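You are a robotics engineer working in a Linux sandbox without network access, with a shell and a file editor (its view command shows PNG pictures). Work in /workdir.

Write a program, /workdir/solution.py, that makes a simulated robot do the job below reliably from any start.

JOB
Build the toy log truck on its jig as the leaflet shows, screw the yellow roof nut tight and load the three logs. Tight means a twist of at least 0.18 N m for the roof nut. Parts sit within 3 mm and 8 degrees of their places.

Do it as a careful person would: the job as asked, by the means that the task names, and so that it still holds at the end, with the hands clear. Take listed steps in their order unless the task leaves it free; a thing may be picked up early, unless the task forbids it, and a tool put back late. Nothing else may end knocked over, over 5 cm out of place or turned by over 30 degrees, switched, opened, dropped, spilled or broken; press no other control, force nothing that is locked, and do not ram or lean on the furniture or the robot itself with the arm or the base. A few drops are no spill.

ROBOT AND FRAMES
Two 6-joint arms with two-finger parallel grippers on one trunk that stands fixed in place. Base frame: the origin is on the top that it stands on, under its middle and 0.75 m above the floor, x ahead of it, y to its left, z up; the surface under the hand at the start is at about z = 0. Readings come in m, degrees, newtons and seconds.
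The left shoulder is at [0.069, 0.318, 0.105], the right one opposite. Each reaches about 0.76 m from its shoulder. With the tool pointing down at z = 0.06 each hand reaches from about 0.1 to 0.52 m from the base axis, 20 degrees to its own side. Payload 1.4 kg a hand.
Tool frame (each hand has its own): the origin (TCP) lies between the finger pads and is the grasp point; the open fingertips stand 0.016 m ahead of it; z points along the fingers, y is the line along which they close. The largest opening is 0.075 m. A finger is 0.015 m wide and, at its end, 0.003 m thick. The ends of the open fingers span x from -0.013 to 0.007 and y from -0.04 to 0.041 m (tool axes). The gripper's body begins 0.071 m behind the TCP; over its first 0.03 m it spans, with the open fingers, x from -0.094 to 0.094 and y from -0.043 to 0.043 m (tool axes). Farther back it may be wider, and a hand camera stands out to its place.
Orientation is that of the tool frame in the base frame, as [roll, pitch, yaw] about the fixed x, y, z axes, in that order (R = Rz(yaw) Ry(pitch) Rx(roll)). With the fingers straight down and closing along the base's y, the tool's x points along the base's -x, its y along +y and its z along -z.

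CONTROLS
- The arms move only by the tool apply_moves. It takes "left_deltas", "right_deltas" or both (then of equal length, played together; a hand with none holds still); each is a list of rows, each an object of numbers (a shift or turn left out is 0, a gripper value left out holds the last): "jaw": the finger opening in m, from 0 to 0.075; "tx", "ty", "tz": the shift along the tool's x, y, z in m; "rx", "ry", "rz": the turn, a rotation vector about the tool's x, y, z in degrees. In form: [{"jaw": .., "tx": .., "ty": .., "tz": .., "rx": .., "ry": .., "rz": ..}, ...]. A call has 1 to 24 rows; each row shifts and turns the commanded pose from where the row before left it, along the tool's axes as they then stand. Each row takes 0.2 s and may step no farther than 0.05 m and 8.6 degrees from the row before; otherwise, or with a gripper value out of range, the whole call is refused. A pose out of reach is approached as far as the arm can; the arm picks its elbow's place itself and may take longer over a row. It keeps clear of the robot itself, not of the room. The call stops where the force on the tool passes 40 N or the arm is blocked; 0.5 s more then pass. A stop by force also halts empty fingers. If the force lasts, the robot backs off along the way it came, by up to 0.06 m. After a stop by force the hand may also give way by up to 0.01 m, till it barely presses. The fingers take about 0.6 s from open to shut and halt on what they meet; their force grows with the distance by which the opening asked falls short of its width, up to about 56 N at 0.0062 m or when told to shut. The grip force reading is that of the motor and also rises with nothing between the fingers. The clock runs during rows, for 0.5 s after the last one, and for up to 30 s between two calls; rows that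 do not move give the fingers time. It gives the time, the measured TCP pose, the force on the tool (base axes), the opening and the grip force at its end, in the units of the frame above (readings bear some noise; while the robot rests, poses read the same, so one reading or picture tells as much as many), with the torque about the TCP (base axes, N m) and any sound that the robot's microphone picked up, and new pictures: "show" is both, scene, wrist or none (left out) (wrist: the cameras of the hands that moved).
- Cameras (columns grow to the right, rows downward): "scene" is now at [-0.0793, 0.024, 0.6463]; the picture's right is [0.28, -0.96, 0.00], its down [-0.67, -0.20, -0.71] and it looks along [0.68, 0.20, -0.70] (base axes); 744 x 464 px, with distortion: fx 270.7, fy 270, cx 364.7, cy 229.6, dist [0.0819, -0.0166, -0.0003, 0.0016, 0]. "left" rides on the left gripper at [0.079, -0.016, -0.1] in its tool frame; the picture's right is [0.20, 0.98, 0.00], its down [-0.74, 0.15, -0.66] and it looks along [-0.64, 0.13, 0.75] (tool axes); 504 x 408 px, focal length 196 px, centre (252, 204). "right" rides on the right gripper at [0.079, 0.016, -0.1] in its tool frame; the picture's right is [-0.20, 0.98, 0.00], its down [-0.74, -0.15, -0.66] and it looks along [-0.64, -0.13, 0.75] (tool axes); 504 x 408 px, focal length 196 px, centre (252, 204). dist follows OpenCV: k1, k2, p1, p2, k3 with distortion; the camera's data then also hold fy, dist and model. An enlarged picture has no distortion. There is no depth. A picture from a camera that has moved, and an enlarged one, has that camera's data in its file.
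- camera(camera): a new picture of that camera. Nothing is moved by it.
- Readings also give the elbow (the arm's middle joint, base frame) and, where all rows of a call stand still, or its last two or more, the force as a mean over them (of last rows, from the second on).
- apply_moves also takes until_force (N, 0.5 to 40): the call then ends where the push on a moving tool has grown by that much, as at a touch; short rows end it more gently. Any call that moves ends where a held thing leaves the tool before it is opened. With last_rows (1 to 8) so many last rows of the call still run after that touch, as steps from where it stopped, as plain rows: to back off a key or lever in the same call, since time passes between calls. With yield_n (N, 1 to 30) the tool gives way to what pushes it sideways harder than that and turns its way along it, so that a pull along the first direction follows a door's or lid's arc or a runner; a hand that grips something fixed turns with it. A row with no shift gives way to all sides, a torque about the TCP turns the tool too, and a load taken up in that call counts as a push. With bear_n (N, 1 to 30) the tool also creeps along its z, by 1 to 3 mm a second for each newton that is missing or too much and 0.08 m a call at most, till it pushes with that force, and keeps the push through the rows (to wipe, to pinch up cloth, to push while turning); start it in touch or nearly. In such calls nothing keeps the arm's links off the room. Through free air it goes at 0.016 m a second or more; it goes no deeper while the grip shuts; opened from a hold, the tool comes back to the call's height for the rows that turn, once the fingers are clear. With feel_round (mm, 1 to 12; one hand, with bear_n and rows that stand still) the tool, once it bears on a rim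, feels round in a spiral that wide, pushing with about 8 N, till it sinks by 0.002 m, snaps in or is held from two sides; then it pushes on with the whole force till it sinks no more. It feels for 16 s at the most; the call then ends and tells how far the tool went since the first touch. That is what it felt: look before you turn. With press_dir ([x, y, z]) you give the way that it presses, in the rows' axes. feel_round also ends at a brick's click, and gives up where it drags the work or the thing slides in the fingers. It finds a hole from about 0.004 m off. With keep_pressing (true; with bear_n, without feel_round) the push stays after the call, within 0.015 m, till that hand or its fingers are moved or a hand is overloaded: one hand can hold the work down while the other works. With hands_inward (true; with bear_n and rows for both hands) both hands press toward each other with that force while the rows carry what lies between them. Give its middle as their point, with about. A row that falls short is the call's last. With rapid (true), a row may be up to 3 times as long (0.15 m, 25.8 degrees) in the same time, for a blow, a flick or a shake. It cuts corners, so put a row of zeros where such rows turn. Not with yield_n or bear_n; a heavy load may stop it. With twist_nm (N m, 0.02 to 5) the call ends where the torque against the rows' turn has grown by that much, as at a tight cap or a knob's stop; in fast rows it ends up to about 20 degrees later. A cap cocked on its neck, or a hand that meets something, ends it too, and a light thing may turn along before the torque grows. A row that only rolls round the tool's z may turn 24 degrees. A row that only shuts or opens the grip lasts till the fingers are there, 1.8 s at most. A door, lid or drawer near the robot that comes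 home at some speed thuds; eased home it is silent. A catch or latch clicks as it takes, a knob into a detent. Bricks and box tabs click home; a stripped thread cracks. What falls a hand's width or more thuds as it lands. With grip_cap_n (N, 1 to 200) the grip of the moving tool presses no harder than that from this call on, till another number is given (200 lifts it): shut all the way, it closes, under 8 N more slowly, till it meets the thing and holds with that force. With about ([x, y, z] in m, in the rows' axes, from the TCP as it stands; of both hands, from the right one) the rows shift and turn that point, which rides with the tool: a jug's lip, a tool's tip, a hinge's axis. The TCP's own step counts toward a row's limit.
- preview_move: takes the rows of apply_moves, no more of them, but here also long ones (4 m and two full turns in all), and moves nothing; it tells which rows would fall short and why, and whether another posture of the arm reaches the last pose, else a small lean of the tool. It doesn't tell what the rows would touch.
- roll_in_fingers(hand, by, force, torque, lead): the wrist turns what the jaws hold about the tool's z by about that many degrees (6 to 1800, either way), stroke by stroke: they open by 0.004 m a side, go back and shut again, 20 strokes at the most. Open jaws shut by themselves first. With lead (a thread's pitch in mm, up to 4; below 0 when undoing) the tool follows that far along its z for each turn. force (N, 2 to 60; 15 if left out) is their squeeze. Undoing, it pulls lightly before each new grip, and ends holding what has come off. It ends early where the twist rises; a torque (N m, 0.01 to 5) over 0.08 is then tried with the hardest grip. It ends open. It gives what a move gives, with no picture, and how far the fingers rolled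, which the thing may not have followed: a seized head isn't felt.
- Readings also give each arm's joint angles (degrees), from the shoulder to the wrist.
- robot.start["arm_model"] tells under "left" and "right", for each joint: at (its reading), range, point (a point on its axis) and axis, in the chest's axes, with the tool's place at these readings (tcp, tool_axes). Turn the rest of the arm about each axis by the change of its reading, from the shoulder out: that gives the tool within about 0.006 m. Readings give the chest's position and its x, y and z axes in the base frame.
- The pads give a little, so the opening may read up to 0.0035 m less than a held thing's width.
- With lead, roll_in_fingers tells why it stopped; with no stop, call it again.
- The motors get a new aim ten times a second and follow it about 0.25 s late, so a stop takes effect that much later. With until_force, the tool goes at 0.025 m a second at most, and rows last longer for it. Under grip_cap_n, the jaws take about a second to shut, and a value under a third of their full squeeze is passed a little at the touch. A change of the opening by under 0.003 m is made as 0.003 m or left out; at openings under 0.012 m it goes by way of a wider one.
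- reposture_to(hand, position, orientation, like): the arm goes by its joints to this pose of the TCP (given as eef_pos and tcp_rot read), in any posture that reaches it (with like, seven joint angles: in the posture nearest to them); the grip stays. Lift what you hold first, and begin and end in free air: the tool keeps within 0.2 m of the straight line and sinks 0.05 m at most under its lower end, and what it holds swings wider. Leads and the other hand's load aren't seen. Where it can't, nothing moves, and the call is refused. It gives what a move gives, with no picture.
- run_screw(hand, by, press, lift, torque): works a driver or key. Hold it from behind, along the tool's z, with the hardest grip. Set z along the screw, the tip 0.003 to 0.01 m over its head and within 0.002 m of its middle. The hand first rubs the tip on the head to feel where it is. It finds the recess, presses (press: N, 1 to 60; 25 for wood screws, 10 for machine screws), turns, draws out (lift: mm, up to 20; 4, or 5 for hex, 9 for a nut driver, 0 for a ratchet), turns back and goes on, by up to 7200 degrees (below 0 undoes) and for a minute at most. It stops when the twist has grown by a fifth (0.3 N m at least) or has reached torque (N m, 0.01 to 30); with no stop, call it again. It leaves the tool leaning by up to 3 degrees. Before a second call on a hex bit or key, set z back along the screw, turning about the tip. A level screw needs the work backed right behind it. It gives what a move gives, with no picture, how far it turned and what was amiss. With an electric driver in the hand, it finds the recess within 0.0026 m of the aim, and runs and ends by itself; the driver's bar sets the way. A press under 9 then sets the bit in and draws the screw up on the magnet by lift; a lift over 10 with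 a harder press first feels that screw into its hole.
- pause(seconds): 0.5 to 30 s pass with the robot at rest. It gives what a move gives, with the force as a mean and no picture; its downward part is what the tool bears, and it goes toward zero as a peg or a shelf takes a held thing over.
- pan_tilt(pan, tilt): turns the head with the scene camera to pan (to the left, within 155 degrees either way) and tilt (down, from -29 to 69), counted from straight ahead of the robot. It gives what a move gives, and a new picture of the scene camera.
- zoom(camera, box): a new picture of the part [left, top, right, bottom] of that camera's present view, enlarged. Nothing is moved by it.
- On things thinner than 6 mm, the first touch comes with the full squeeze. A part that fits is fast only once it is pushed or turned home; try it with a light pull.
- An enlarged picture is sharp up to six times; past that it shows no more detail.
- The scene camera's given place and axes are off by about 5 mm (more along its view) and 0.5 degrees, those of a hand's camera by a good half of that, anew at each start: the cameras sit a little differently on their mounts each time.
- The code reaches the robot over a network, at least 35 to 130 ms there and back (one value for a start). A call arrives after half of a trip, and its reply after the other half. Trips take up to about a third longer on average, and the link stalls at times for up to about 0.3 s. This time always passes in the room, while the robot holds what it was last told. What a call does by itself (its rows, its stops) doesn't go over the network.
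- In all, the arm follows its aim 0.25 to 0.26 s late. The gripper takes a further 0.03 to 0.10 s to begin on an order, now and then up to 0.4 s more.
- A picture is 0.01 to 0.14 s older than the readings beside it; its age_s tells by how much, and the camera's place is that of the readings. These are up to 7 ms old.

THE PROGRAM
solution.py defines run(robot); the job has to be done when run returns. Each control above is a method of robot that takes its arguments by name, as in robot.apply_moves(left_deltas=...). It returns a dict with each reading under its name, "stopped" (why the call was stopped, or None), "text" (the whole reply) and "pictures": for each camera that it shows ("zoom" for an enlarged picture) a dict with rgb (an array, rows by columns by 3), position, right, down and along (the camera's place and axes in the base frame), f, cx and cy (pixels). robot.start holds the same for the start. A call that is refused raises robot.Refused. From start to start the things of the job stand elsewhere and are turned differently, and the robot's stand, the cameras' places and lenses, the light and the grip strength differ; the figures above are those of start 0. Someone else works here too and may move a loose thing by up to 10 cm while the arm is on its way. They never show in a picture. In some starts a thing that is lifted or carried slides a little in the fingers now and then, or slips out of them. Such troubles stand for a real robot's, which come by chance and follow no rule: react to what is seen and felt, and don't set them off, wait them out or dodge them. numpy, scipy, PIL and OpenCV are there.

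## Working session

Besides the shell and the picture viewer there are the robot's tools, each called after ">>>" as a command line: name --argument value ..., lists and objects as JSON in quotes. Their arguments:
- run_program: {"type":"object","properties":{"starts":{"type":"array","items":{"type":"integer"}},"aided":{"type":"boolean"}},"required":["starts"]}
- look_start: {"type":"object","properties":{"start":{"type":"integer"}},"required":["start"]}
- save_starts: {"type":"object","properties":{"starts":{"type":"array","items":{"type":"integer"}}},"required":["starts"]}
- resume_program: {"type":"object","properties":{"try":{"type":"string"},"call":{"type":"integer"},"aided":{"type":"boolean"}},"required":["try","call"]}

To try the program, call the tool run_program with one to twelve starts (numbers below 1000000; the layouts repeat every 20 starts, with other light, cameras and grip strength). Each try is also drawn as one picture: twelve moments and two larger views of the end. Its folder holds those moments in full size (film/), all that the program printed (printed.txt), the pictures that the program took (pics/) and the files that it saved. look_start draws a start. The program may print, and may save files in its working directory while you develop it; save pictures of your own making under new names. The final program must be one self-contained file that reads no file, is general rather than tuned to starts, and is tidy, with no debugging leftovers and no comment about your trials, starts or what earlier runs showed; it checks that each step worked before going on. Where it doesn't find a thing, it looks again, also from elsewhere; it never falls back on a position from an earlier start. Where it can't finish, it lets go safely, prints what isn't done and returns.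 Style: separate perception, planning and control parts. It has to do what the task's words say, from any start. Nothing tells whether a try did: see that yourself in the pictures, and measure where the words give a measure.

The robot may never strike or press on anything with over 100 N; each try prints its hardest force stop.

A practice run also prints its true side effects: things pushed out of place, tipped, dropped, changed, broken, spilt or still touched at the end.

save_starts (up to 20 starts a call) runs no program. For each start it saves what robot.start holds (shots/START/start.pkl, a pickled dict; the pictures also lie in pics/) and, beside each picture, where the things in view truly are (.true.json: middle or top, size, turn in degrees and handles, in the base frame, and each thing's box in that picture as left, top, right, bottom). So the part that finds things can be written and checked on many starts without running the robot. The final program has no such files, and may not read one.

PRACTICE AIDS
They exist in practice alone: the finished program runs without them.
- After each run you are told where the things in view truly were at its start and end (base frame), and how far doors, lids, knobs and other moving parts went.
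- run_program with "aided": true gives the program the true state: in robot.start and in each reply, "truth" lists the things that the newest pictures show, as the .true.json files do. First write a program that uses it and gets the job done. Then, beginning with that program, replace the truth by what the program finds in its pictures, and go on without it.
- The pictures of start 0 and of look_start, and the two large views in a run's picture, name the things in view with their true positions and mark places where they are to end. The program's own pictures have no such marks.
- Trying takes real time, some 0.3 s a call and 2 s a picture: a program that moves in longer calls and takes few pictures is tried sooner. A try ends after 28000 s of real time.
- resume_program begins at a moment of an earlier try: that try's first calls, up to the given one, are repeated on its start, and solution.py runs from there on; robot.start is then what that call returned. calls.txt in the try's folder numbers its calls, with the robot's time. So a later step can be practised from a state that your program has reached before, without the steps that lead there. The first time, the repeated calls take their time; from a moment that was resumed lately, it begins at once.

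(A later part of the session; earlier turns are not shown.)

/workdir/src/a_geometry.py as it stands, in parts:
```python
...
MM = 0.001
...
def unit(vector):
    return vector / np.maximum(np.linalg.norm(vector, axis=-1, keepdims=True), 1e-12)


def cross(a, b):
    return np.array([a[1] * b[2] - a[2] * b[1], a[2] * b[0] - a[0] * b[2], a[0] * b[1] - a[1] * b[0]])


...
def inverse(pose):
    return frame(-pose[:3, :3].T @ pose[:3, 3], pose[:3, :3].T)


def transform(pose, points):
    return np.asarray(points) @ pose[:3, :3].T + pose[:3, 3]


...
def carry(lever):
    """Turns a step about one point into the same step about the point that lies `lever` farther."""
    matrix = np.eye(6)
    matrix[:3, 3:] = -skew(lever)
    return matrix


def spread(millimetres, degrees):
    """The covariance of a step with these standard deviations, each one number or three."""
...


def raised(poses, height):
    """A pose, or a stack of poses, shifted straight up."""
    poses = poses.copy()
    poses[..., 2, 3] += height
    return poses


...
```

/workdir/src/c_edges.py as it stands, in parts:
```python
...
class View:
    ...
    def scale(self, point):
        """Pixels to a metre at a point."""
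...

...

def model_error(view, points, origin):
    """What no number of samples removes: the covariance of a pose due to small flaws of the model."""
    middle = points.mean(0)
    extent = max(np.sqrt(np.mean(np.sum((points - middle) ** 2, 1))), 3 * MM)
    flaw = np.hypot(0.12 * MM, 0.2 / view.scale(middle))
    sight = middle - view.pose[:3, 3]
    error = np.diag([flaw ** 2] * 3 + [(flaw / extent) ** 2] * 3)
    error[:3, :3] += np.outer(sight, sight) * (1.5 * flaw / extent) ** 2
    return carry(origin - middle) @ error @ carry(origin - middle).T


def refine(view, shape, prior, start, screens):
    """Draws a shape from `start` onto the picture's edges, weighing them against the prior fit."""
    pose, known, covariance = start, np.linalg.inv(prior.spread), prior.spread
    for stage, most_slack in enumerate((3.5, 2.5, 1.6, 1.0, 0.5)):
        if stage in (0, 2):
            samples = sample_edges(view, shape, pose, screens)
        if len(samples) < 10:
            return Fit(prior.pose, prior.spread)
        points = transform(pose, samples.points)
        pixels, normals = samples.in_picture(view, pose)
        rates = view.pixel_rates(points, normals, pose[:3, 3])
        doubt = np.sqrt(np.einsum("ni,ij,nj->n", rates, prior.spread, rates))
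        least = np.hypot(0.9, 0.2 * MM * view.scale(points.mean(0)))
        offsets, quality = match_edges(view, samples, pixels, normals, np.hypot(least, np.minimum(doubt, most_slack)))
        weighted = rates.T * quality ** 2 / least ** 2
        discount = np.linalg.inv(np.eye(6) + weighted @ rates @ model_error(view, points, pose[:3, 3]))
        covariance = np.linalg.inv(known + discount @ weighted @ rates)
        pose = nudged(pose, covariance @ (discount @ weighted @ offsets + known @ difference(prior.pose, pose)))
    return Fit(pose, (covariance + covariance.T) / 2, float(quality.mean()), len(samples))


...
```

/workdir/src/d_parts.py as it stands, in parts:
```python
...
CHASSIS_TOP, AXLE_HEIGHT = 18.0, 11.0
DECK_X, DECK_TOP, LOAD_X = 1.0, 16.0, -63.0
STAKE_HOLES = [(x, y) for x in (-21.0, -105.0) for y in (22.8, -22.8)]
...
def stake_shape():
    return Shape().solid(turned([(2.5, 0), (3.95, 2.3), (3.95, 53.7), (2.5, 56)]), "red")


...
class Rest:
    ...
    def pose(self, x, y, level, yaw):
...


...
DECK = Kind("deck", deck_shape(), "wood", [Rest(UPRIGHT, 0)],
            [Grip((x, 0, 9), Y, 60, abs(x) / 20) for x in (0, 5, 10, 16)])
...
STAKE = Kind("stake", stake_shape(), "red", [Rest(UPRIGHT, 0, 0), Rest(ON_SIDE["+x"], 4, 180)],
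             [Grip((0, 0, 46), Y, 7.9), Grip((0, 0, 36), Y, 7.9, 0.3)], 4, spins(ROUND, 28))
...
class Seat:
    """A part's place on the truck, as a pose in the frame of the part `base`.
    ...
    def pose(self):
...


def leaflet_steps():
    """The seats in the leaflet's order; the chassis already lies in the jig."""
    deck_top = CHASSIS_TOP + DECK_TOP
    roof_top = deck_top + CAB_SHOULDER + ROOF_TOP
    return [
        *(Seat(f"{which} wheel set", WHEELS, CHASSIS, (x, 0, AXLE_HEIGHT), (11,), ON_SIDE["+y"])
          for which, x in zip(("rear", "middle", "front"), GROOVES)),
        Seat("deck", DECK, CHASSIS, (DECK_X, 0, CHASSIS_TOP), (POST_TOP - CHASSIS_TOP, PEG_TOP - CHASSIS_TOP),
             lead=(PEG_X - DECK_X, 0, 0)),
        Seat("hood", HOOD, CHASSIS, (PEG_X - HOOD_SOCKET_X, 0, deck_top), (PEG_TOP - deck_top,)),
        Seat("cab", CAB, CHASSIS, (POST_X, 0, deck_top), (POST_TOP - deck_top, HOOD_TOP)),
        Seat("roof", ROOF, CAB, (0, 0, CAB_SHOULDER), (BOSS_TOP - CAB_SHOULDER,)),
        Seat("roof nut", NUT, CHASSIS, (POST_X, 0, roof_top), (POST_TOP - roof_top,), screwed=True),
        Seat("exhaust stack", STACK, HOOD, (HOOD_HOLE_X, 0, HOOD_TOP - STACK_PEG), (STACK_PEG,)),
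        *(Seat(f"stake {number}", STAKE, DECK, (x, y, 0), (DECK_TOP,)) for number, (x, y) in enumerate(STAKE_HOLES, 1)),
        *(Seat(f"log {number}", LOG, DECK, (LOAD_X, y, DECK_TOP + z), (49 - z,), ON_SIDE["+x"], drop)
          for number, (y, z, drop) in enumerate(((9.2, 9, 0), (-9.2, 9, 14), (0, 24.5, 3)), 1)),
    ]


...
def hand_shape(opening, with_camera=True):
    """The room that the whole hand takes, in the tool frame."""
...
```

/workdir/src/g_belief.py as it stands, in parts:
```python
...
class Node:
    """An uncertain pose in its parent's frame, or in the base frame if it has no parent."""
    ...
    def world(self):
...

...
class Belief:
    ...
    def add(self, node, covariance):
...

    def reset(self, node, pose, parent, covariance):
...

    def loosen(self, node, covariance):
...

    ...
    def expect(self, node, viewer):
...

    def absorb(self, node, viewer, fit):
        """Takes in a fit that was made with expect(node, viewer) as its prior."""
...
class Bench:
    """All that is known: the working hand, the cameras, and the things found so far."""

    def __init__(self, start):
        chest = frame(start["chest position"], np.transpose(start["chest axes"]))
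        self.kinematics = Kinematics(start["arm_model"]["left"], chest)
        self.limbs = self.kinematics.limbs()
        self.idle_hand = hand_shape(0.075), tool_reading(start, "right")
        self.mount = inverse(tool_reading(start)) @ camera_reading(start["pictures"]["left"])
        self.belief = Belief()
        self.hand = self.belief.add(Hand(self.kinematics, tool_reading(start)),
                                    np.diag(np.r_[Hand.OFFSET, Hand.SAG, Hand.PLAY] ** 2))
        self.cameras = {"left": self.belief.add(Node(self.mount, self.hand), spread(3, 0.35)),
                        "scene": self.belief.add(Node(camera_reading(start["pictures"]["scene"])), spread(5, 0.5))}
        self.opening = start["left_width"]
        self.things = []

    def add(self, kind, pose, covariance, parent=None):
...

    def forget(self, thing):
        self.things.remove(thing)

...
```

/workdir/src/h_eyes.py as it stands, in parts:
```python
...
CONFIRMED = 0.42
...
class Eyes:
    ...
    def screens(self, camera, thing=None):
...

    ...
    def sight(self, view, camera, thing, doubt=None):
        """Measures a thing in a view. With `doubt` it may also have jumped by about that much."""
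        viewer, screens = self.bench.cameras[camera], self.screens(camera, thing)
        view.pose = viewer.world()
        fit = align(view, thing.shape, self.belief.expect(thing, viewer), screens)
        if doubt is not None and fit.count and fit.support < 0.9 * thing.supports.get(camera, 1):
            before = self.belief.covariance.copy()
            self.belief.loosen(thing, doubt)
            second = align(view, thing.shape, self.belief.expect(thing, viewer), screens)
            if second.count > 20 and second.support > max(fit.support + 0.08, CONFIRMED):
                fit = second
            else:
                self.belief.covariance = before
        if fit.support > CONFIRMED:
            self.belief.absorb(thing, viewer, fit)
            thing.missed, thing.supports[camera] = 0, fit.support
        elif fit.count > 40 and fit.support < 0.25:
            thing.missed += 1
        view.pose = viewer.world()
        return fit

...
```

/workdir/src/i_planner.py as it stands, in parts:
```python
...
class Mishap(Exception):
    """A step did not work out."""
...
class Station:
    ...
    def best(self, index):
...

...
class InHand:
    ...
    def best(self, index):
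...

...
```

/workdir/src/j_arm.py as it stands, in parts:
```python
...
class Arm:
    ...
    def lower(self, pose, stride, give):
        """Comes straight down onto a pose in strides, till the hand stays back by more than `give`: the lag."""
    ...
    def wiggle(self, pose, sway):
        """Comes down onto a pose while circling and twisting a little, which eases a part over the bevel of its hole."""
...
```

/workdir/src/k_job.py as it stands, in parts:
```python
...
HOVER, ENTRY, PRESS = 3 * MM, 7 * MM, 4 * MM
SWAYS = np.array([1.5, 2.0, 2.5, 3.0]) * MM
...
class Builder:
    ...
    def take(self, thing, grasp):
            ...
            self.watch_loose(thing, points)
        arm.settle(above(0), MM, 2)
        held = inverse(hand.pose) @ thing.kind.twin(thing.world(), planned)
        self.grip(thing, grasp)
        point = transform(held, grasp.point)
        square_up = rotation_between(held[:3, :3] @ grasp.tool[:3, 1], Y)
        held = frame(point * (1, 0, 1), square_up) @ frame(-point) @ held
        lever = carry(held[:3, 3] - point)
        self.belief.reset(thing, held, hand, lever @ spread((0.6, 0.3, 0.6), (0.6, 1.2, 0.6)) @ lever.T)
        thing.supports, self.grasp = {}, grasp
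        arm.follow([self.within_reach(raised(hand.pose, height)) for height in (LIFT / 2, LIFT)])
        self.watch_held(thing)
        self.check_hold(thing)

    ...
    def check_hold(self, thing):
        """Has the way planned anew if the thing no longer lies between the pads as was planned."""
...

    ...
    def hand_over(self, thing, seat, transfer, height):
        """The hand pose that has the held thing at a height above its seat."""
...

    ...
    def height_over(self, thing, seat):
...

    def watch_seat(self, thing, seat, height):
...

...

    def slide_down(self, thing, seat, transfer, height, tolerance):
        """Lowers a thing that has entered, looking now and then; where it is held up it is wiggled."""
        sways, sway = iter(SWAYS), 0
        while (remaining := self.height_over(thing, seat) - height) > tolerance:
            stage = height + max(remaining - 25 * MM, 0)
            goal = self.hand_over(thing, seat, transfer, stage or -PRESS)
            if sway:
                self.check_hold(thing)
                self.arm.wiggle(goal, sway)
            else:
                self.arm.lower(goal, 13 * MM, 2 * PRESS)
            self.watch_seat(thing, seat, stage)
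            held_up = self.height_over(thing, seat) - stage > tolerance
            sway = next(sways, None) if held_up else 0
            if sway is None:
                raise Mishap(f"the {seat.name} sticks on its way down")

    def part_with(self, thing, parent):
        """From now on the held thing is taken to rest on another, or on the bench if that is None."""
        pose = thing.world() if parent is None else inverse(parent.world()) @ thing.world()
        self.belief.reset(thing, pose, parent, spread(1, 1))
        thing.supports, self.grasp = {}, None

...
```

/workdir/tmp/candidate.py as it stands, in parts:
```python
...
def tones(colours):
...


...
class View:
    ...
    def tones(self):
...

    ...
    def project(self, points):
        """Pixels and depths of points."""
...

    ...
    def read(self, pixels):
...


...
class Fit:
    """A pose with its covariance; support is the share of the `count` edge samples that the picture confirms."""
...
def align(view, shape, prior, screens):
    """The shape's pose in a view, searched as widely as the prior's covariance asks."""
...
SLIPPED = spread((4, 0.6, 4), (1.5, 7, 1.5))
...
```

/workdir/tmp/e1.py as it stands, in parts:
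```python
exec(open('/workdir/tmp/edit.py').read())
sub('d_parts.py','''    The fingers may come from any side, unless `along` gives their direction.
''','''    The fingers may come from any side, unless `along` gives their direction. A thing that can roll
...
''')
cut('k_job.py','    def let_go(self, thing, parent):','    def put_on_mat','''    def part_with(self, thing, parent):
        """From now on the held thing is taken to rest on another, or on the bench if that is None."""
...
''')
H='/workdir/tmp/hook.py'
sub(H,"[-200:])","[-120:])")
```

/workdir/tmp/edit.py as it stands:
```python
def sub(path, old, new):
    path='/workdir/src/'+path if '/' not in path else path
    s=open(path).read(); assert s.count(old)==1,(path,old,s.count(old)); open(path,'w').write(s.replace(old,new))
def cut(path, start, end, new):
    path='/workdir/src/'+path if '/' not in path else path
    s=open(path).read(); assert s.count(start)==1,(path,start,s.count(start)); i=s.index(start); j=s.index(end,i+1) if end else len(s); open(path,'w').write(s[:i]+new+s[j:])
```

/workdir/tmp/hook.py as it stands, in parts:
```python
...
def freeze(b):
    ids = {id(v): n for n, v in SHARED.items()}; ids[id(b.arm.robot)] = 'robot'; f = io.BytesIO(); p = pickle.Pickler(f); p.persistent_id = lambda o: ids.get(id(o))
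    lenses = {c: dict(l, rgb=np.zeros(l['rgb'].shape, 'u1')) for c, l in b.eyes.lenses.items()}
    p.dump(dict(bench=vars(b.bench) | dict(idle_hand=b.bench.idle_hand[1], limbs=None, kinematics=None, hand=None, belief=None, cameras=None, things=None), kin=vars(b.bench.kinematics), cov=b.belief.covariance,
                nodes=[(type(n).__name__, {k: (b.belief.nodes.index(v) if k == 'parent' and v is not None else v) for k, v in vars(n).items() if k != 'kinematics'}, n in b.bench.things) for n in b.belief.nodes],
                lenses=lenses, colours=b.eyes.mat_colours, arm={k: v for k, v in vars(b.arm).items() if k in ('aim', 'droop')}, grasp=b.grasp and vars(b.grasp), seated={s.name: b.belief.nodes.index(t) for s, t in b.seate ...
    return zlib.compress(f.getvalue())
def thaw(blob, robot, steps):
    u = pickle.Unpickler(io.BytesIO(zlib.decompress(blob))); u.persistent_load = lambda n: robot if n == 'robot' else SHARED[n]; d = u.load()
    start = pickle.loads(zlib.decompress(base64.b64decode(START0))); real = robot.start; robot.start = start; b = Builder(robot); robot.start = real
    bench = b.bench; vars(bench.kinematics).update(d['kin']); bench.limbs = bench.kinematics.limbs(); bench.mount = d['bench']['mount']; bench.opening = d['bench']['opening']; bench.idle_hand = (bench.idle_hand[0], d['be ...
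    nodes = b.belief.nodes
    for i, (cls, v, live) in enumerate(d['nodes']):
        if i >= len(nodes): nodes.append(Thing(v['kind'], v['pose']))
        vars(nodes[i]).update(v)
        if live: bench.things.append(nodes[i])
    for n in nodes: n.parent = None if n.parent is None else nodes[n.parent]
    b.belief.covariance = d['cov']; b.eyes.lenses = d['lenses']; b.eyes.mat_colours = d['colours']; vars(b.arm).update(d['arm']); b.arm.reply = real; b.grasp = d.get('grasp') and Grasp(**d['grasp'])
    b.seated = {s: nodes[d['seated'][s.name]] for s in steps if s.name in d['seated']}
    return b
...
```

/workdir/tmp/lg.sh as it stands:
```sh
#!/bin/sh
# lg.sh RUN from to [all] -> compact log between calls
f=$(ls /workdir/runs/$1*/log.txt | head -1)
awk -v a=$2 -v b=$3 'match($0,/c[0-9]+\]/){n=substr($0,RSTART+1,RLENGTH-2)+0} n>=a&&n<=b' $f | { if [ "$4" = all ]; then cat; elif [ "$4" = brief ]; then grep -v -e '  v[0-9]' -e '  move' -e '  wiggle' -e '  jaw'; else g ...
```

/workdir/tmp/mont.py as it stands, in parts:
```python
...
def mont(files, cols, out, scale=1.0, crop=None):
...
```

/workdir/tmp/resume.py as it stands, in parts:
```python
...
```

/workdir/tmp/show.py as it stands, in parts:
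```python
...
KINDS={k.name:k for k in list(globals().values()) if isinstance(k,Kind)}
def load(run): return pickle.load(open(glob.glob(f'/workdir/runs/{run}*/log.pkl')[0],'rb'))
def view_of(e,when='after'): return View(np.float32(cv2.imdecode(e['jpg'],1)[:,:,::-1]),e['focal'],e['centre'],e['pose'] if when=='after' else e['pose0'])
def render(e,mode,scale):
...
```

View /workdir/tmp/m.png

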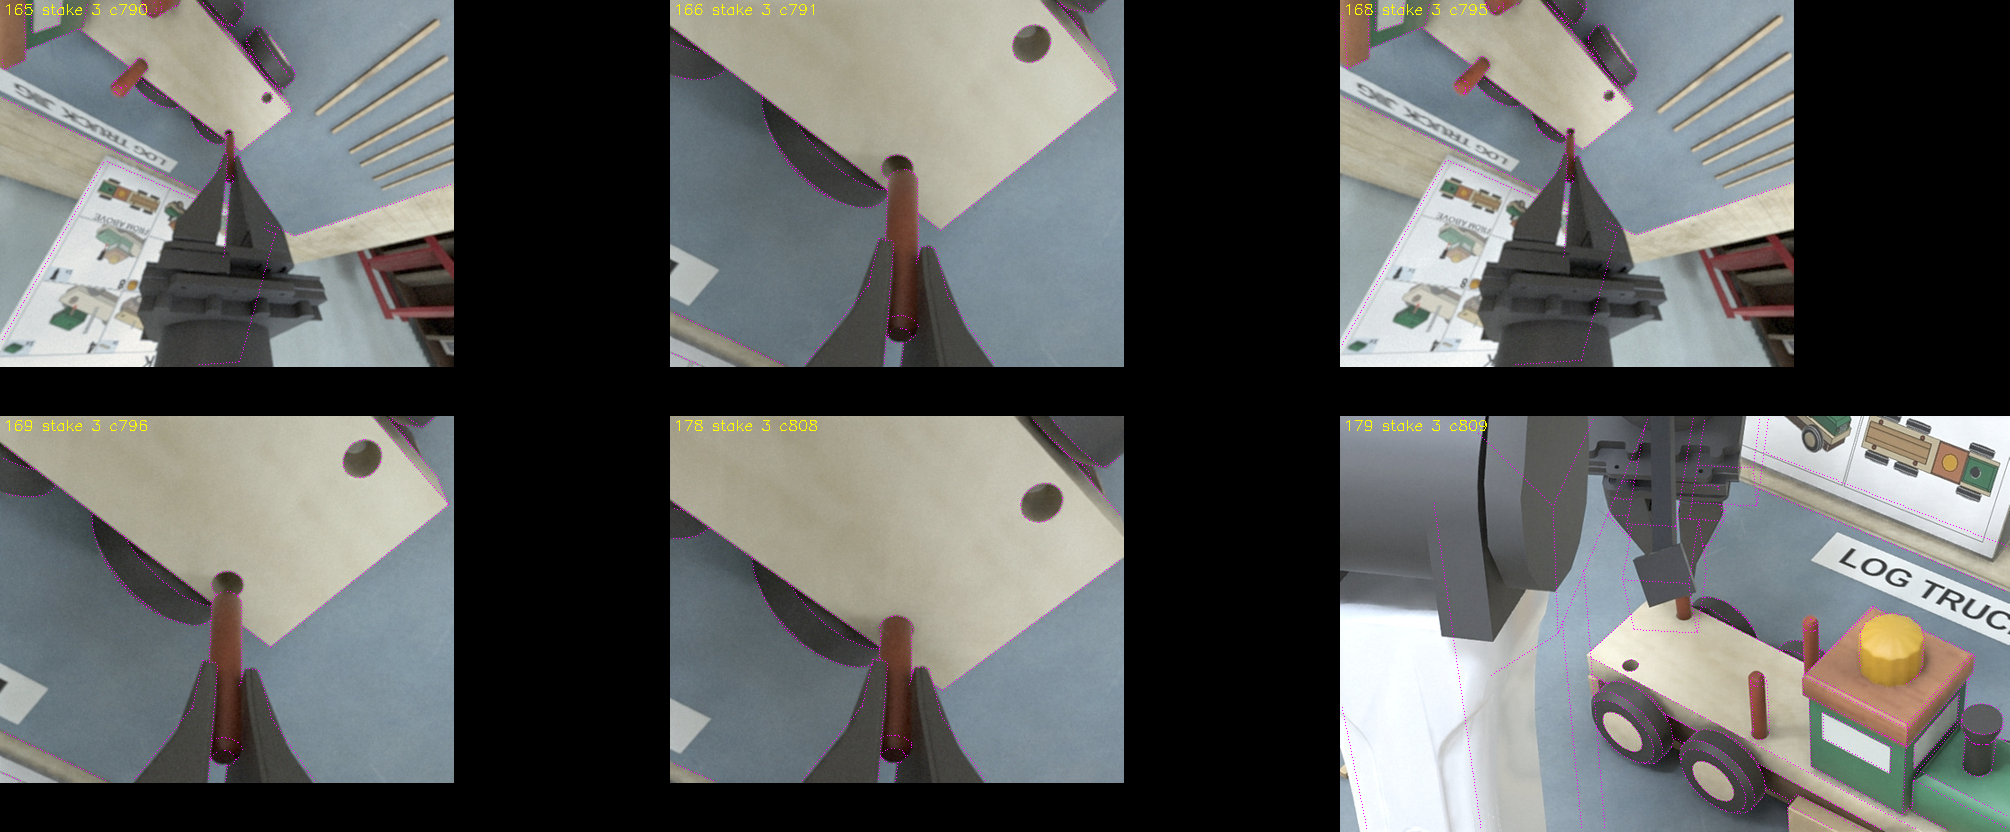

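```bash
cd /workdir; cat tmp/lib.py; cat > tmp/t_stake.py <<'E'
exec(open('/workdir/tmp/show.py').read().split("if __name__")[0])
L=load('019')['log']
for e in L:
    if e['camera']!='scene' or e['i']<125 or e['i']%4: continue
    v=view_of(e); s=e['after']; deck=[p for n,p,h in s['things'] if n=='deck'][0]
    out=[]
    for n,p,h in s['things']:
        if n in('stake','exhaust stack') and not h and p[2,3]>0.03 and abs(p[0,3]-.34)<.04 and p[1,3]>.2:
            K=KINDS[n]; best=None
            for dz in (0,2,4,6):
                f=align(v,K.shape,Fit(raised(p,dz*MM),spread((.3,.3,4),(1,1,.1))),[(KINDS[m].shape,q) for m,q,_ in s['things'] if q is not p and m!='mat'])
                if best is None or f.support>best.support: best=f
            q=inverse(deck)@best.pose; out.append(f"{n[:5]} {best.support:.2f}/{best.count} {(transform(q,K.shape.middle)/MM).round(1)}")
    if out and e['i']<300: print(e['i'],*out)
E
python tmp/t_stake.py; grep -n "PAINTS" -A16 src/b_shapes.py | head -40
```

```text
import sys,pickle,json,glob,time
sys.path.insert(0,'/workdir/tmp')
for _f in sorted(glob.glob('/workdir/src/*.py')): exec(compile(open(_f).read(),_f,'exec'))
from mont import mont
np.set_printoptions(precision=4, suppress=True, linewidth=200)
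def campose(z): return frame(z['position'],Rotation.from_matrix(np.array([z['right'],z['down'],z['along']]).T).as_matrix())
def P(x,y,z,yaw): return frame([x,y,z],rotation(Z*yaw*DEG))
def draw(view,items,scale=1,screens=True,gamma=0.75):
    im=cv2.resize((255*(view.rgb[:,:,::-1].clip(0,255)/255)**gamma).astype('u1'),None,fx=scale,fy=scale,interpolation=cv2.INTER_CUBIC)
    for k,(s,p) in enumerate(items):
        if not len(s.pairs): continue
        sm=sample_edges(view,s,p,[it for j,it in enumerate(items) if j!=k] if screens else (),spacing=3/scale,most=3000)
        px=view.project(transform(p,sm.points))[0]
        for u,v in (px+.5)*scale: im[int(v),int(u)]=(255,0,255)
    return im
144 exhau 0.50/91 [90.9 -0.2 53.8] stake 0.75/44 [-21.3  23.1  30.2]
156 exhau 0.50/89 [90.9 -0.2 53.8] stake 0.79/44 [-21.4  23.2  30.3] stake 0.88/49 [-21.2 -22.5  30.2]
164 exhau 0.50/69 [90.9 -0.1 53.3] stake 0.80/43 [-21.3  23.1  30.5] stake 0.88/49 [-21.1 -22.4  30.3]
176 exhau 0.53/80 [90.9 -0.2 53.4] stake 0.81/38 [-21.3  23.1  30.7] stake 0.86/46 [-21.1 -22.3  30.2]
188 exhau 0.54/85 [90.9 -0.2 53.5] stake 0.82/38 [-21.3  23.1  30.7] stake 0.84/46 [-21.  -22.3  30.3]
200 exhau 0.56/83 [90.9 -0.1 53.4] stake 0.81/43 [-21.3  23.1  30.6] stake 0.81/49 [-21.1 -22.2  30.1]
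212 exhau 0.59/83 [90.9 -0.1 53.4] stake 0.80/43 [-21.3  23.1  30.6] stake 0.80/49 [-21.  -22.3  30.2]
224 exhau 0.55/79 [90.9 -0.2 53.3] stake 0.80/40 [-21.3  23.2  30.5] stake 0.84/46 [-21.1 -22.3  30.1]
236 exhau 0.52/92 [91.  -0.3 53.7] stake 0.80/43 [-21.4  23.2  30.4] stake 0.79/49 [-21.1 -22.2  30. ]
244 exhau 0.68/36 [91.  -0.1 53.1] stake 0.72/16 [-21.4  23.2  29.7] stake 0.82/22 [-21.  -22.3  30.1]
256 exhau 0.51/69 [91.  -0.1 53.2] stake 0.82/43 [-21.3  23.2  30.4] stake 0.82/49 [-21.1 -22.1  30. ]
268 exhau 0.58/79 [91.  -0.2 53.3] stake 0.81/40 [-21.3  23.2  30.6] stake 0.86/45 [-21.1 -22.2  30. ]
280 exhau 0.53/69 [91.  -0.1 53.1] stake 0.82/43 [-21.3  23.2  30.4] stake 0.82/49 [-21.  -22.3  30.2]
292 exhau 0.55/80 [91.  -0.2 53.2] stake 0.82/43 [-21.3  23.3  30.4] stake 0.83/49 [-21.  -22.3  30.1]
9:PAINTS = {
10-    "mat": ((4.5, 5.0), (-0.17, -0.13), (-0.11, -0.07)),
11-    "wood": ((4.2, 6.0), (-0.04, 0.08), (0.01, 0.17)),
12-    "pine": ((4.2, 5.7), (0.03, 0.13), (0.12, 0.26)),
13-    "log": ((4.1, 5.4), (0.09, 0.21), (0.19, 0.37)),
14-    "brown": ((3.4, 4.7), (0.08, 0.24), (0.04, 0.22)),
15-    "orange": ((3.6, 5.2), (0.22, 0.45), (0.09, 0.34)),
16-    "red": ((3.5, 5.0), (0.45, 0.95), (0.10, 0.45)),
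17-    "yellow": ((3.8, 5.5), (0.13, 0.36), (0.50, 1.40)),
18-    "green": ((3.2, 5.2), (-0.80, -0.25), (0.04, 0.34)),
19-    "black": ((2.0, 4.3), (-0.07, 0.04), (-0.07, 0.05)),
20-    "steel": ((3.6, 6.0), (-0.07, 0.08), (-0.07, 0.08)),
21-    "white": ((4.9, 6.0), (-0.06, 0.04), (-0.05, 0.08)),
22-}
23-
24-
25-@dataclass
--
52:        self.paints = np.r_[self.paints, np.full(len(pairs), list(PAINTS).index(paint))]
53-
54-    def solid(self, points, paint, crease=25, edges=True):
55-        """Adds a convex solid. Edges flatter than `crease` degrees show only as outlines."""
56-        points = np.asarray(points, float) * MM
57-        hull = ConvexHull(points)
58-        normals = hull.equations[:, :3]
59-        face = np.repeat(np.arange(len(normals)), 3)
60-        other = hull.neighbors.ravel()
61-        pairs = hull.simplices[:, [[1, 2], [0, 2], [0, 1]]].reshape(-1, 2)
62-        cosine = np.sum(normals[face] * normals[other], 1)
63-        keep = (other > face) & (cosine < np.cos(DEG)) & edges
64-        self._add_edges(points, pairs[keep], np.stack([normals[face], normals[other]], 1)[keep],
65-                        cosine[keep] > np.cos(crease * DEG), paint)
66-        planes = hull.equations[np.unique(hull.equations.round(5) + 0.0, axis=0, return_index=True)[1]]
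67-        self.solids.append(Solid(points, planes, paint))
68-        return self
```

```bash
cd /workdir; cat > tmp/t_tone.py <<'E'
exec(open('/workdir/tmp/show.py').read().split("if __name__")[0])
L=load('019')['log']
for i in (117,134,166,131):
    e=L[i]; v=view_of(e); s=e['after']
    ps=[p for n,p,h in s['things'] if n=='stake' and (h or i==131)][:1]
    for p in ps:
        eye=v.pose[:3,3]; side=unit(cross(p[:3,2],eye-p[:3,3]))
        for o in (-2.8,0):
            pts=transform(p,[(0,0,z*MM) for z in (4,12,22,34,46,52)])+side*o*MM
            print(i,o,tones(v.read(v.project(pts)[0])).round(2).tolist())
E
python tmp/t_tone.py | sed -E 's/([0-9]\.[0-9]{2})[0-9]*/\1/g'
```

```text
117 -2.8 [[4.71, 0.38, 0.21], [4.61, 0.47, 0.25], [4.48, 0.56, 0.31], [3.70, 0.61, 0.28], [3.60, 0.70, 0.36], [3.61, 0.74, 0.37]]
117 0 [[4.28, 0.34, 0.25], [4.15, 0.43, 0.25], [4.03, 0.57, 0.33], [3.95, 0.57, 0.31], [4.01, 0.67, 0.33], [4.5, 0.40, 0.07]]
134 -2.8 [[4.28, 0.38, 0.15], [4.19, 0.51, 0.21], [4.11, 0.61, 0.23], [3.65, 0.58, 0.20], [3.77, 0.58, 0.23], [3.61, 0.57, 0.20]]
134 0 [[4.11, 0.34, 0.20], [3.98, 0.46, 0.18], [3.83, 0.56, 0.28], [3.76, 0.60, 0.25], [3.86, 0.63, 0.20], [3.91, 0.46, 0.15]]
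166 -2.8 [[4.34, 0.31, 0.20], [4.28, 0.43, 0.21], [4.17, 0.54, 0.25], [3.53, 0.49, 0.30], [3.31, 0.62, 0.27], [3.20, 0.58, 0.37]]
166 0 [[4.05, 0.41, 0.27], [4.01, 0.52, 0.31], [4.07, 0.57, 0.28], [3.85, 0.50, 0.27], [3.82, 0.46, 0.17], [3.79, 0.37, 0.12]]
131 -2.8 [[4.86, -0.17, -0.10], [4.86, -0.17, -0.10], [4.86, -0.17, -0.10], [4.86, -0.17, -0.10], [4.86, -0.17, -0.10], [4.86, -0.17, -0.10]]
131 0 [[4.86, -0.17, -0.10], [4.86, -0.17, -0.10], [4.86, -0.17, -0.10], [4.86, -0.17, -0.10], [4.86, -0.17, -0.10], [4.86, -0.17, -0.10]]
```

```bash
cd /workdir; sed -n 1,9p src/b_shapes.py; python - <<'E'
exec(open('/workdir/tmp/edit.py').read())
sub('b_shapes.py','''    "yellow":''','''    "glossy red": ((3.0, 5.2), (0.15, 0.95), (0.05, 0.45)),
    "yellow":''')
sub('d_parts.py','(2.5, 56)]), "red")','(2.5, 56)]), "glossy red")')
sub('d_parts.py','''DECK_X, DECK_TOP, LOAD_X = 1.0, 16.0, -63.0''','''DECK_X, DECK_TOP, LOAD_X, STAKE_DEPTH = 1.0, 16.0, -63.0, 14.0''')
sub('d_parts.py','''        *(Seat(f"stake {number}", STAKE, DECK, (x, y, 0), (DECK_TOP,)) for number, (x, y) in enumerate(STAKE_HOLES, 1)),''',
'''        *(Seat(f"stake {number}", STAKE, DECK, (x, y, DECK_TOP - STAKE_DEPTH), (STAKE_DEPTH,))
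          for number, (x, y) in enumerate(STAKE_HOLES, 1)),''')
E
cat > tmp/t_sup.py <<'E'
exec(open('/workdir/tmp/show.py').read().split("if __name__")[0])
L=load('019')['log']
for i in (67,70,73,92,114,117,120,134,137,140,163,166,169):
    e=L[i]; v=view_of(e); s=e['after']
    n,p=[(n,p) for n,p,h in s['things'] if h][0]; K=KINDS[n]
    scr=[(KINDS[m].shape,q) for m,q,_ in s['things'] if q is not p and m!='mat']+[(hand_shape(round(s['opening'],3),False),s['hand'])]
    R=block_diag(s['hand'][:3,:3],s['hand'][:3,:3])
    f=align(v,K.shape,Fit(p,R@(SLIPPED/4)@R.T),scr); h=inverse(s['hand'])
    print(i,e['camera'],e['tag'],f'{f.support:.2f}/{f.count}','was',((h@p)[:3,3]/MM).round(1),(h@p)[:3,2].round(3),'fit',((h@f.pose)[:3,3]/MM).round(1),(h@f.pose)[:3,2].round(3))
E
python tmp/t_sup.py
```

```text
# ======================================================================================================
# Shapes: convex solids and flat markings, given in millimetres
# ======================================================================================================

# Each paint's range in log brightness, log red over green and log green over blue, with the mat at MAT_COLOUR.
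MAT_COLOUR = np.array([100.0, 118.0, 130.0])
PAINTS = {
67 left exhaust stack 0.42/185 was [ 7.1 -0.4 42.8] [-0.181  0.007 -0.983] fit [ 7.  -0.3 43.3] [-0.187  0.013 -0.982]
70 left exhaust stack 0.42/154 was [ 7.5 -0.1 43.5] [-0.197  0.023 -0.98 ] fit [ 6.1 -0.2 43.9] [-0.176  0.016 -0.984]
73 left exhaust stack 0.40/166 was [ 6.5  0.1 45. ] [-0.202  0.025 -0.979] fit [ 5.7 -0.1 44.9] [-0.182  0.018 -0.983]
92 scene exhaust stack 0.38/25 was [ 8.2 -0.  43.4] [-0.22   0.019 -0.975] fit [ 8.3 -0.  43.4] [-0.216  0.019 -0.976]
114 left stake 1 0.73/88 was [ 1.7  0.2 50. ] [-0.03   0.002 -1.   ] fit [ 2.   0.1 49.7] [-0.028  0.001 -1.   ]
117 left stake 1 0.73/73 was [-1.9  1.  53.5] [-0.016  0.009 -1.   ] fit [-0.2  0.9 54.4] [-0.056  0.006 -0.998]
120 left stake 1 0.75/57 was [ 0.2  0.4 51.1] [-0.021  0.009 -1.   ] fit [ 1.1  0.3 51.4] [-0.037  0.004 -0.999]
134 left stake 2 0.71/77 was [ 1.5  0.  47.9] [ 0.003 -0.002 -1.   ] fit [ 1.3  0.1 49.3] [-0.009  0.002 -1.   ]
137 left stake 2 0.73/76 was [ 1.7 -0.3 52.3] [ 0.018 -0.    -1.   ] fit [ 2.6 -0.2 52. ] [-0.07   0.011 -0.998]
140 left stake 2 0.82/73 was [ 0.3  0.1 51.1] [-0.014  0.009 -1.   ] fit [ 0.4  0.2 50.8] [-0.011  0.006 -1.   ]
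163 left stake 3 0.74/77 was [ 6.  -0.  49.9] [-0.17   0.01  -0.985] fit [ 5.5  0.  50.9] [-0.172  0.01  -0.985]
166 left stake 3 0.74/78 was [ 6.1 -0.  49.6] [-0.166  0.008 -0.986] fit [ 5.7  0.  50.8] [-0.174  0.009 -0.985]
169 left stake 3 0.68/78 was [ 6.1 -0.  49.5] [-0.165  0.007 -0.986] fit [ 5.6  0.  50.9] [-0.174  0.009 -0.985]
```

```bash
cd /workdir; sed -n 1,123p src/a_geometry.py | grep -n "^def " ; python - <<'E'
exec(open('/workdir/tmp/edit.py').read())
sub('g_belief.py','''        self.opening = start["left_width"]
        self.things = []
''','''        self.semblance = self.belief.add(Node(np.eye(4)), spread(0, 0))
        self.opening = start["left_width"]
        self.things = []
''')
sub('g_belief.py','''    """All that is known: the working hand, the cameras, and the things found so far."""
''','''    """All that is known: the working hand, the cameras, and the things found so far.

    The hand camera sees a held thing with the same error each time: `semblance` is where it seems to be.
    """
''')
sub('g_belief.py','''    def forget(self, thing):
''','''    def put_in_hand(self, thing, pose, covariance):
        self.belief.reset(thing, pose, self.hand, covariance)
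        eye = transform(inverse(pose), self.mount[:3, 3])
        self.belief.reset(self.semblance, np.eye(4), thing, model_error(thing.shape.probes, eye, 0.12 * MM, np.zeros(3)))

    def forget(self, thing):
''')
cut('c_edges.py','def model_error(','def refine(','''def model_error(points, eye, flaw, origin):
    """What no number of samples removes: the covariance of a pose due to small flaws of the model."""
    middle = points.mean(0)
    extent = max(np.sqrt(np.mean(np.sum((points - middle) ** 2, 1))), 3 * MM)
    error = np.diag([flaw ** 2] * 3 + [(flaw / extent) ** 2] * 3)
    error[:3, :3] += np.outer(middle - eye, middle - eye) * (1.5 * flaw / extent) ** 2
    return carry(origin - middle) @ error @ carry(origin - middle).T


''')
sub('c_edges.py','''        least = np.hypot(0.9, 0.2 * MM * view.scale(points.mean(0)))
''','''        scale = view.scale(points.mean(0))
        least, flaw = np.hypot(0.9, 0.2 * MM * scale), np.hypot(0.12 * MM, 0.2 / scale)
''')
sub('c_edges.py','model_error(view, points, pose[:3, 3])','model_error(points, view.pose[:3, 3], flaw, pose[:3, 3])')
cut('h_eyes.py','''        viewer, screens = self.bench.cameras[camera], self.screens(camera, thing)''','''            thing.missed, thing.supports[camera] = 0''','''        viewer, screens = self.bench.cameras[camera], self.screens(camera, thing)
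        seen = self.bench.semblance if thing.parent is viewer.parent is self.bench.hand else thing
        view.pose = viewer.world()
        fit = align(view, thing.shape, self.belief.expect(seen, viewer), screens)
        if doubt is not None and fit.count and fit.support < 0.9 * thing.supports.get(camera, 1):
            before = self.belief.covariance.copy()
            self.belief.loosen(thing, doubt)
            second = align(view, thing.shape, self.belief.expect(seen, viewer), screens)
            if second.count > 20 and second.support > max(fit.support + 0.05 + 0.7 / second.count ** 0.5, CONFIRMED):
                fit = second
            else:
                self.belief.covariance = before
        if fit.support > CONFIRMED:
            self.belief.absorb(seen, viewer, fit)
''')
sub('k_job.py','''self.belief.reset(thing, held, hand, lever @ spread''','''self.bench.put_in_hand(thing, held, lever @ spread''')
E
grep -n "model_error" src/*.py tmp/*.py | grep -v candidate
```

```text
26:def unit(vector):
30:def cross(a, b):
34:def skew(v):
38:def rotation(vector):
42:def rotation_vector(matrix):
46:def rotation_between(a, b):
52:def angle_between(a, b):
56:def frame(position=(0, 0, 0), axes=np.eye(3)):
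62:def turn(axis, angle):
66:def inverse(pose):
70:def transform(pose, points):
74:def shifted(pose, shift):
78:def nudged(pose, step):
83:def turned_about(pose, point, vector):
88:def difference(goal, pose):
93:def distance(goal, pose):
99:def carry(lever):
106:def spread(millimetres, degrees):
111:def raised(poses, height):
118:def corners(middle, half_size):
122:def heading(pose):
src/c_edges.py:194:def model_error(points, eye, flaw, origin):
src/c_edges.py:219:        discount = np.linalg.inv(np.eye(6) + weighted @ rates @ model_error(points, view.pose[:3, 3], flaw, pose[:3, 3]))
src/g_belief.py:166:        self.belief.reset(self.semblance, np.eye(4), thing, model_error(thing.shape.probes, eye, 0.12 * MM, np.zeros(3)))
```

```bash
cd /workdir; python - <<'E'
exec(open('/workdir/tmp/edit.py').read())
H='/workdir/tmp/hook.py'
sub(H,"    nodes = b.belief.nodes\n","    nodes = b.belief.nodes; old = d['nodes'][3][0] == 'Thing'\n    if old: nodes.pop()\n")
sub(H,"b.belief.covariance = d['cov'];","b.belief.covariance = d['cov']; old and b.belief.add(bench.semblance, spread(0, 0));")
sub(H,"belief=None, cameras=None,","belief=None, semblance=None, cameras=None,")
cut('k_job.py','    def slide_down(','    def part_with(','''    def slide_down(self, thing, seat, transfer, height, tolerance):
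        """Lowers a thing that has entered, looking now and then; where it is held up it is wiggled.

        The last few millimetres are left to its weight if they do not come with one wiggle.
        """
        sways, sway = iter(SWAYS), 0
        while (remaining := self.height_over(thing, seat) - height) > tolerance:
            stage = height + max(remaining - 25 * MM, 0)
            goal = self.hand_over(thing, seat, transfer, stage or -PRESS)
            if sway:
                self.check_hold(thing)
                self.arm.wiggle(goal, sway)
                tolerance = max(tolerance, 3.5 * MM)
            else:
                self.arm.lower(goal, 13 * MM, 2 * PRESS)
            self.watch_seat(thing, seat, stage)
            held_up = self.height_over(thing, seat) - stage > tolerance
            sway = next(sways, None) if held_up else 0
            if sway is None:
                raise Mishap(f"the {seat.name} sticks on its way down")

''')
E
python tmp/resume.py 019_start1 597
```

```text
2316 solution.py
```

>>> resume_program --try "019_start1" --call 597

```text
start 1: the program ran to its end; ended at 1015 s after 379 calls; force stops 0; side effects: none; picture: runs/020_start1/film.png
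truly, at the start (base frame, m): wheel set middle [0.262, 0.529, 0.035], turned -90.0 degrees; wheel set middle [0.262, 0.614, 0.035], turned -90.0 degrees; wheel set middle [0.262, 0.699, 0.035], turned -90.0 degrees; truck deck middle [0.37, 0.661, 0.019], turned 87.0 degrees; truck cab middle [0.441, 0.37, 0.043], turned -1.0 degrees; truck hood middle [0.486, 0.44, 0.025], turned -5.0 degrees; cab roof middle [0.492, 0.645, 0.019], turned -11.0 degrees; exhaust stack middle [0.462, 0.129, 0.033], turned 177.0 degrees; load stake middle [0.247, 0.08, 0.039], turned -90.0 degrees; load stake middle [0.297, 0.08, 0.039], turned -90.0 degrees; load stake middle [0.347, 0.08, 0.039], turned -90.0 degrees; load stake middle [0.397, 0.08, 0.039], turned -90.0 degrees; toy log middle [0.267, -0.032, 0.02], turned -151.0 degrees; toy log middle [0.337, -0.032, 0.02], turned -150.0 degrees; toy log middle [0.407, -0.032, 0.02], turned -148.0 degrees; roof nut middle [0.271, 0.184, 0.022], turned -90.0 degrees
truly, at the end (base frame, m): wheel set middle [0.347, 0.425, 0.036], turned -92.0 degrees; wheel set middle [0.344, 0.365, 0.036], turned -92.0 degrees; wheel set middle [0.34, 0.24, 0.036], turned 88.0 degrees; truck deck middle [0.344, 0.331, 0.051], turned -92.0 degrees; truck cab middle [0.341, 0.291, 0.091], turned -3.0 degrees; truck hood middle [0.339, 0.232, 0.073], turned -91.0 degrees; cab roof middle [0.341, 0.291, 0.118], turned -93.0 degrees; exhaust stack middle [0.339, 0.24, 0.097], turned 117.0 degrees; load stake middle [0.369, 0.351, 0.074], turned 9.0 degrees; load stake middle [0.321, 0.353, 0.074], turned 8.0 degrees; load stake middle [0.372, 0.435, 0.074], turned -28.0 degrees; load stake middle [0.324, 0.437, 0.074], turned -27.0 degrees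; toy log middle [0.336, 0.395, 0.068], turned -2.0 degrees; toy log middle [0.346, 0.395, 0.082], turned 178.0 degrees; roof nut middle [0.342, 0.29, 0.137], turned 12.0 degrees; truck chassis middle [0.343, 0.332, 0.08], turned -92.0 degrees
cpu 59s wall 1017s calls 976 pics 199
```

```bash
cd /workdir; W=120 tmp/lg.sh 020 597 999 brief | grep -v gate; ls runs/020_start1/film
```

```text
c597] ===== exhaust stack cpu 1 wall 508
c597] plan (455,127,55) face -25 lean 10 -> (335,239,119) face -83 lean 10 direct w 19 cost 0.0
c612] taken [-1.1,-0.3,0.7,0.3,-0.3,-0.1]
c616] seat h 22.0 lead 19.7 [3.7,-2.8,19.7,-1.1,0.5,0] in hand [-0.7,-0.7,0.7,0.7,0.1,-0.1]
c621] seat h 15.0 lead 14.3 [1.5,-1.0,14.3,-0.3,0.1,0] in hand [-0.7,-0.7,0.8,0.8,0.1,-0.1]
c626] seat h 15.0 lead 14.0 [0.1,0.5,14.0,-0.2,0.2,0] in hand [-0.7,-0.8,0.8,0.9,0.2,-0.2]
c630] seat h 5.0 lead 5.8 [0.3,-0.6,5.8,0.1,0.2,0] in hand [-0.7,-0.8,0.9,0.9,0.2,-0.2]
c634] seat h 0.0 lead -0.3 [0.2,-0.5,-0.3,0.1,0.1,0] in hand [-0.7,-0.8,0.8,0.9,0.2,-0.2]
c640] CHECK exhaust stack [0.3,-0.4,0,0.0,0,0]
c640] ===== stake 1 cpu 8 wall 564
c640] plan (239,80,59) face -50 lean 0 -> (363,349,93) face 37 lean 1 direct w 8 cost 0.0
c654] taken [0.4,0,1.0,-0.1,-0.2,0]
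c658] seat h 24.0 lead 27.7 [2.6,3.5,27.7,0.3,-0.6,0] in hand [0.8,0,1.1,0,0.3,0]
c663] seat h 17.0 lead 16.1 [1.2,0.7,16.1,-0.3,-0.4,0] in hand [0.8,0.1,1.2,0,0.4,0]
c668] seat h 17.0 lead 16.5 [-1.2,-0.4,16.5,0.1,-0.1,0] in hand [0.8,0,1.2,0.1,0.5,0]
c673] seat h 17.0 lead 16.9 [-1.0,-0.8,16.9,-0.1,-0.2,0] in hand [0.9,0,1.2,0.2,0.6,0]
c677] seat h 17.0 lead 16.9 [-1.0,0,16.9,0.1,-0.2,0] in hand [0.9,0,1.2,0.2,0.7,0]
c681] seat h 7.0 lead 7.0 [-0.5,-0.1,7.0,0.3,0,0] in hand [0.9,0,1.3,0.2,0.7,0]
c685] seat h 0.0 lead -0.2 [-0.6,-0.1,-0.2,0.3,0,0] in hand [0.9,0,1.3,0.2,0.8,0]
c691] CHECK stake 1 [0,0.2,0,0.0,0,0]
c691] ===== stake 2 cpu 15 wall 633
c691] plan (289,80,59) face -49 lean 0 -> (317,352,93) face 47 lean 0 direct w 8 cost 0.0
c705] taken [-1.5,-0.1,0.3,0,-0.8,0]
c709] seat h 24.0 lead 23.1 [3.4,0.6,23.1,0.6,-0.9,0] in hand [-1.2,0,0.6,0.1,-0.2,0]
c714] seat h 17.0 lead 15.0 [0.6,-2.0,15.0,-0.3,-0.3,0] in hand [-1.1,0,0.8,0.1,0.1,0]
c719] seat h 17.0 lead 16.4 [0.9,-0.8,16.4,-0.1,-0.2,0] in hand [-1.1,0,0.9,0.1,0.1,0]
c724] seat h 17.0 lead 16.7 [0.2,-0.2,16.7,0,-0.1,0] in hand [-1.1,0,0.9,0.1,0.1,0]
c728] seat h 7.0 lead 9.1 [-0.5,0.3,9.1,0.3,-0.2,0] in hand [-1.2,0,1.0,0.1,0.1,0]
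c733] seat h 0.0 lead 0.5 [-0.4,0.2,0.5,0.4,-0.1,0] in hand [-1.2,0,1.0,0.1,0.1,0]
c739] CHECK stake 2 [-0.4,0.2,0,0,0,0]
c739] ===== stake 3 cpu 22 wall 700
c739] plan (339,79,59) face -36 lean 10 -> (367,433,93) face 27 lean 10 direct w 8 cost 0.0
c755] taken [-0.5,0,1.2,0.1,-0.8,0]
c759] seat h 24.0 lead 25.7 [4.8,1.5,25.7,0.1,-0.5,0] in hand [-0.4,-0.2,1.1,0.3,-0.2,0]
c764] seat h 17.0 lead 16.8 [0.1,1.9,16.8,-0.6,-0.6,0] in hand [-0.7,0,2.2,0.3,0.7,-0.1]
c768] seat h 17.0 lead 17.7 [0.6,0.8,17.7,0.3,-0.1,0] in hand [-0.9,0,2.2,0.2,0.4,0]
c772] seat h 7.0 lead 8.4 [-0.3,0.1,8.4,0.2,0,0] in hand [-0.9,0.1,2.3,0.2,0.6,0]
c776] seat h 0.0 lead -0.0 [-0.7,0.4,0,0.4,0.1,0] in hand [-0.9,0.1,2.3,0.2,0.6,0]
c782] CHECK stake 3 [-0.4,0.2,0,0,0,0]
c782] ===== stake 4 cpu 27 wall 751
c782] plan (389,79,59) face -37 lean 10 -> (322,436,93) face 27 lean 10 direct w 8 cost 0.0
c799] taken [1.4,0.1,3.1,-0.1,-0.1,0]
c803] seat h 24.0 lead 23.9 [6.3,2.6,23.8,-0.1,-0.8,0] in hand [1.8,0,3.2,0.1,0.4,0]
c808] seat h 17.0 lead 17.9 [1.4,-0.1,17.9,0.3,-0.2,0] in hand [1.9,0,3.3,0.1,0.6,0]
c813] seat h 17.0 lead 17.8 [0.3,0,17.8,0.1,0,0] in hand [2.0,-0.1,3.3,0.1,0.7,0]
c817] seat h 7.0 lead 8.3 [0.1,-0.8,8.3,0.1,-0.2,0] in hand [2.0,-0.1,3.3,0.1,0.7,0]
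c821] seat h 0.0 lead 1.6 [0.1,-0.6,1.6,0.1,-0.1,0] in hand [2.0,-0.1,3.3,0.1,0.7,0]
c825] seat h 0.0 lead 1.6 [0.1,-0.7,1.6,0.5,0,0] in hand [2.0,-0.1,3.3,0.1,0.7,0]
c831] CHECK stake 4 [-0.5,0.3,0,0,0,0.0]
c831] ===== log 1 cpu 34 wall 817
c831] plan (258,-22,31) face -91 lean 0 -> (351,382,79) face 87 lean 0 direct w 18 cost 1.3
c846] taken [0.7,-0.1,0.8,0,0.1,0]
c851] seat h 50.0 lead 50.6 [2.4,0.6,50.6,0,0,-0.2] in hand [0.5,0,0.9,0,-0.3,0.1]
c856] seat h 43.0 lead 41.9 [1.3,-0.4,41.9,0,-0.1,0.1] in hand [0.5,0,1.0,0,-0.4,0.1]
c861] seat h 43.0 lead 43.0 [-0.1,-0.6,43.0,0,-0.1,0.1] in hand [0.5,0,1.0,0,-0.4,0.1]
c865] seat h 33.0 lead 33.8 [-0.6,-0.5,33.8,0,0,0] in hand [0.5,0,1.0,0,-0.4,0.1]
c870] seat h 8.8 lead 8.9 [-0.5,-0.6,8.9,0,0,0] in hand [0.5,0,1.0,0,-0.4,0.1]
c874] seat h 0.0 lead -0.1 [-0.4,-0.7,-0.1,0,0,0] in hand [0.5,0,1.0,0,-0.4,0.1]
c880] CHECK log 1 [-0.6,-0.6,0,0,0,0.1]
c880] ===== log 2 cpu 43 wall 880
c880] plan (327,-33,31) face -91 lean 0 -> (330,393,92) face 87 lean 20 direct w 18 cost 0.8
c899] taken [-0.5,-0.1,-2.0,0,1.3,0]
c904] seat h 50.0 lead 47.5 [4.4,-2.3,47.5,0,0.7,0] in hand [-0.5,0,-1.5,0,0.7,0.1]
c909] seat h 43.0 lead 42.6 [2.9,-1.8,42.6,0,-0.1,0.3] in hand [-0.6,0,-1.4,0,0.6,0.1]
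c914] seat h 43.0 lead 42.1 [0.8,-2.0,42.1,0,-0.1,0.4] in hand [-0.6,0,-1.3,0,0.6,0.1]
c919] seat h 43.0 lead 43.5 [-0.9,0.3,43.5,0,0,0.2] in hand [-0.6,0,-1.3,0,0.5,0]
c923] seat h 33.0 lead 33.1 [-0.3,-0.7,33.1,0,0,-0.2] in hand [-0.6,0,-1.2,0,0.5,0.1]
c928] seat h 14.0 lead 13.6 [-0.2,-1.2,13.6,0,-0.1,0.1] in hand [-0.6,0,-1.2,0,0.5,0.1]
c934] CHECK log 2 [-0.5,0.7,0,0,0,1.4]
c934] ===== log 3 cpu 51 wall 957
c934] plan (397,-32,31) face -91 lean 10 -> (342,391,97) face 87 lean 10 direct w 18 cost 0.8
c950] taken [-0.6,0,-2.3,0,0,0.1]
c955] seat h 34.5 lead 35.8 [4.4,0.6,35.8,0,-0.3,-0.2] in hand [-0.6,0,-2.3,0,-0.5,0]
c960] seat h 27.5 lead 26.8 [0.3,-0.8,26.8,0,0.1,0.3] in hand [-0.4,0,-2.5,0,-0.6,0]
c964] seat h 17.5 lead 16.3 [-0.8,-1.6,16.3,0,0.1,0.2] in hand [-0.4,0,-2.5,0,-0.5,0]
c969] seat h 3.0 lead 2.4 [0.4,-1.4,2.4,0,-0.1,0.2] in hand [-0.5,-0.1,-2.6,0,-0.5,0]
c975] CHECK log 3 [-0.5,0.8,0,0.0,0,0.3]
00_388s.png
01_435s.png
02_463s.png
03_517s.png
04_574s.png
05_609s.png
06_678s.png
07_714s.png
08_793s.png
09_879s.png
10_925s.png
11_1015s.png
```

```bash
cd /workdir; python - <<'E'
exec(open('/workdir/tmp/show.py').read().split("if __name__")[0])
L=load('020')['log']
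idx=[[e['i'] for e in L if e['tag']==t][-3:] for t in ('log 1','log 2','log 3')]
mont([render(L[i],'',0.9) for r in idx for i in r[1:]],2,'/workdir/tmp/m.png')
E
```

```text
(no output)
```

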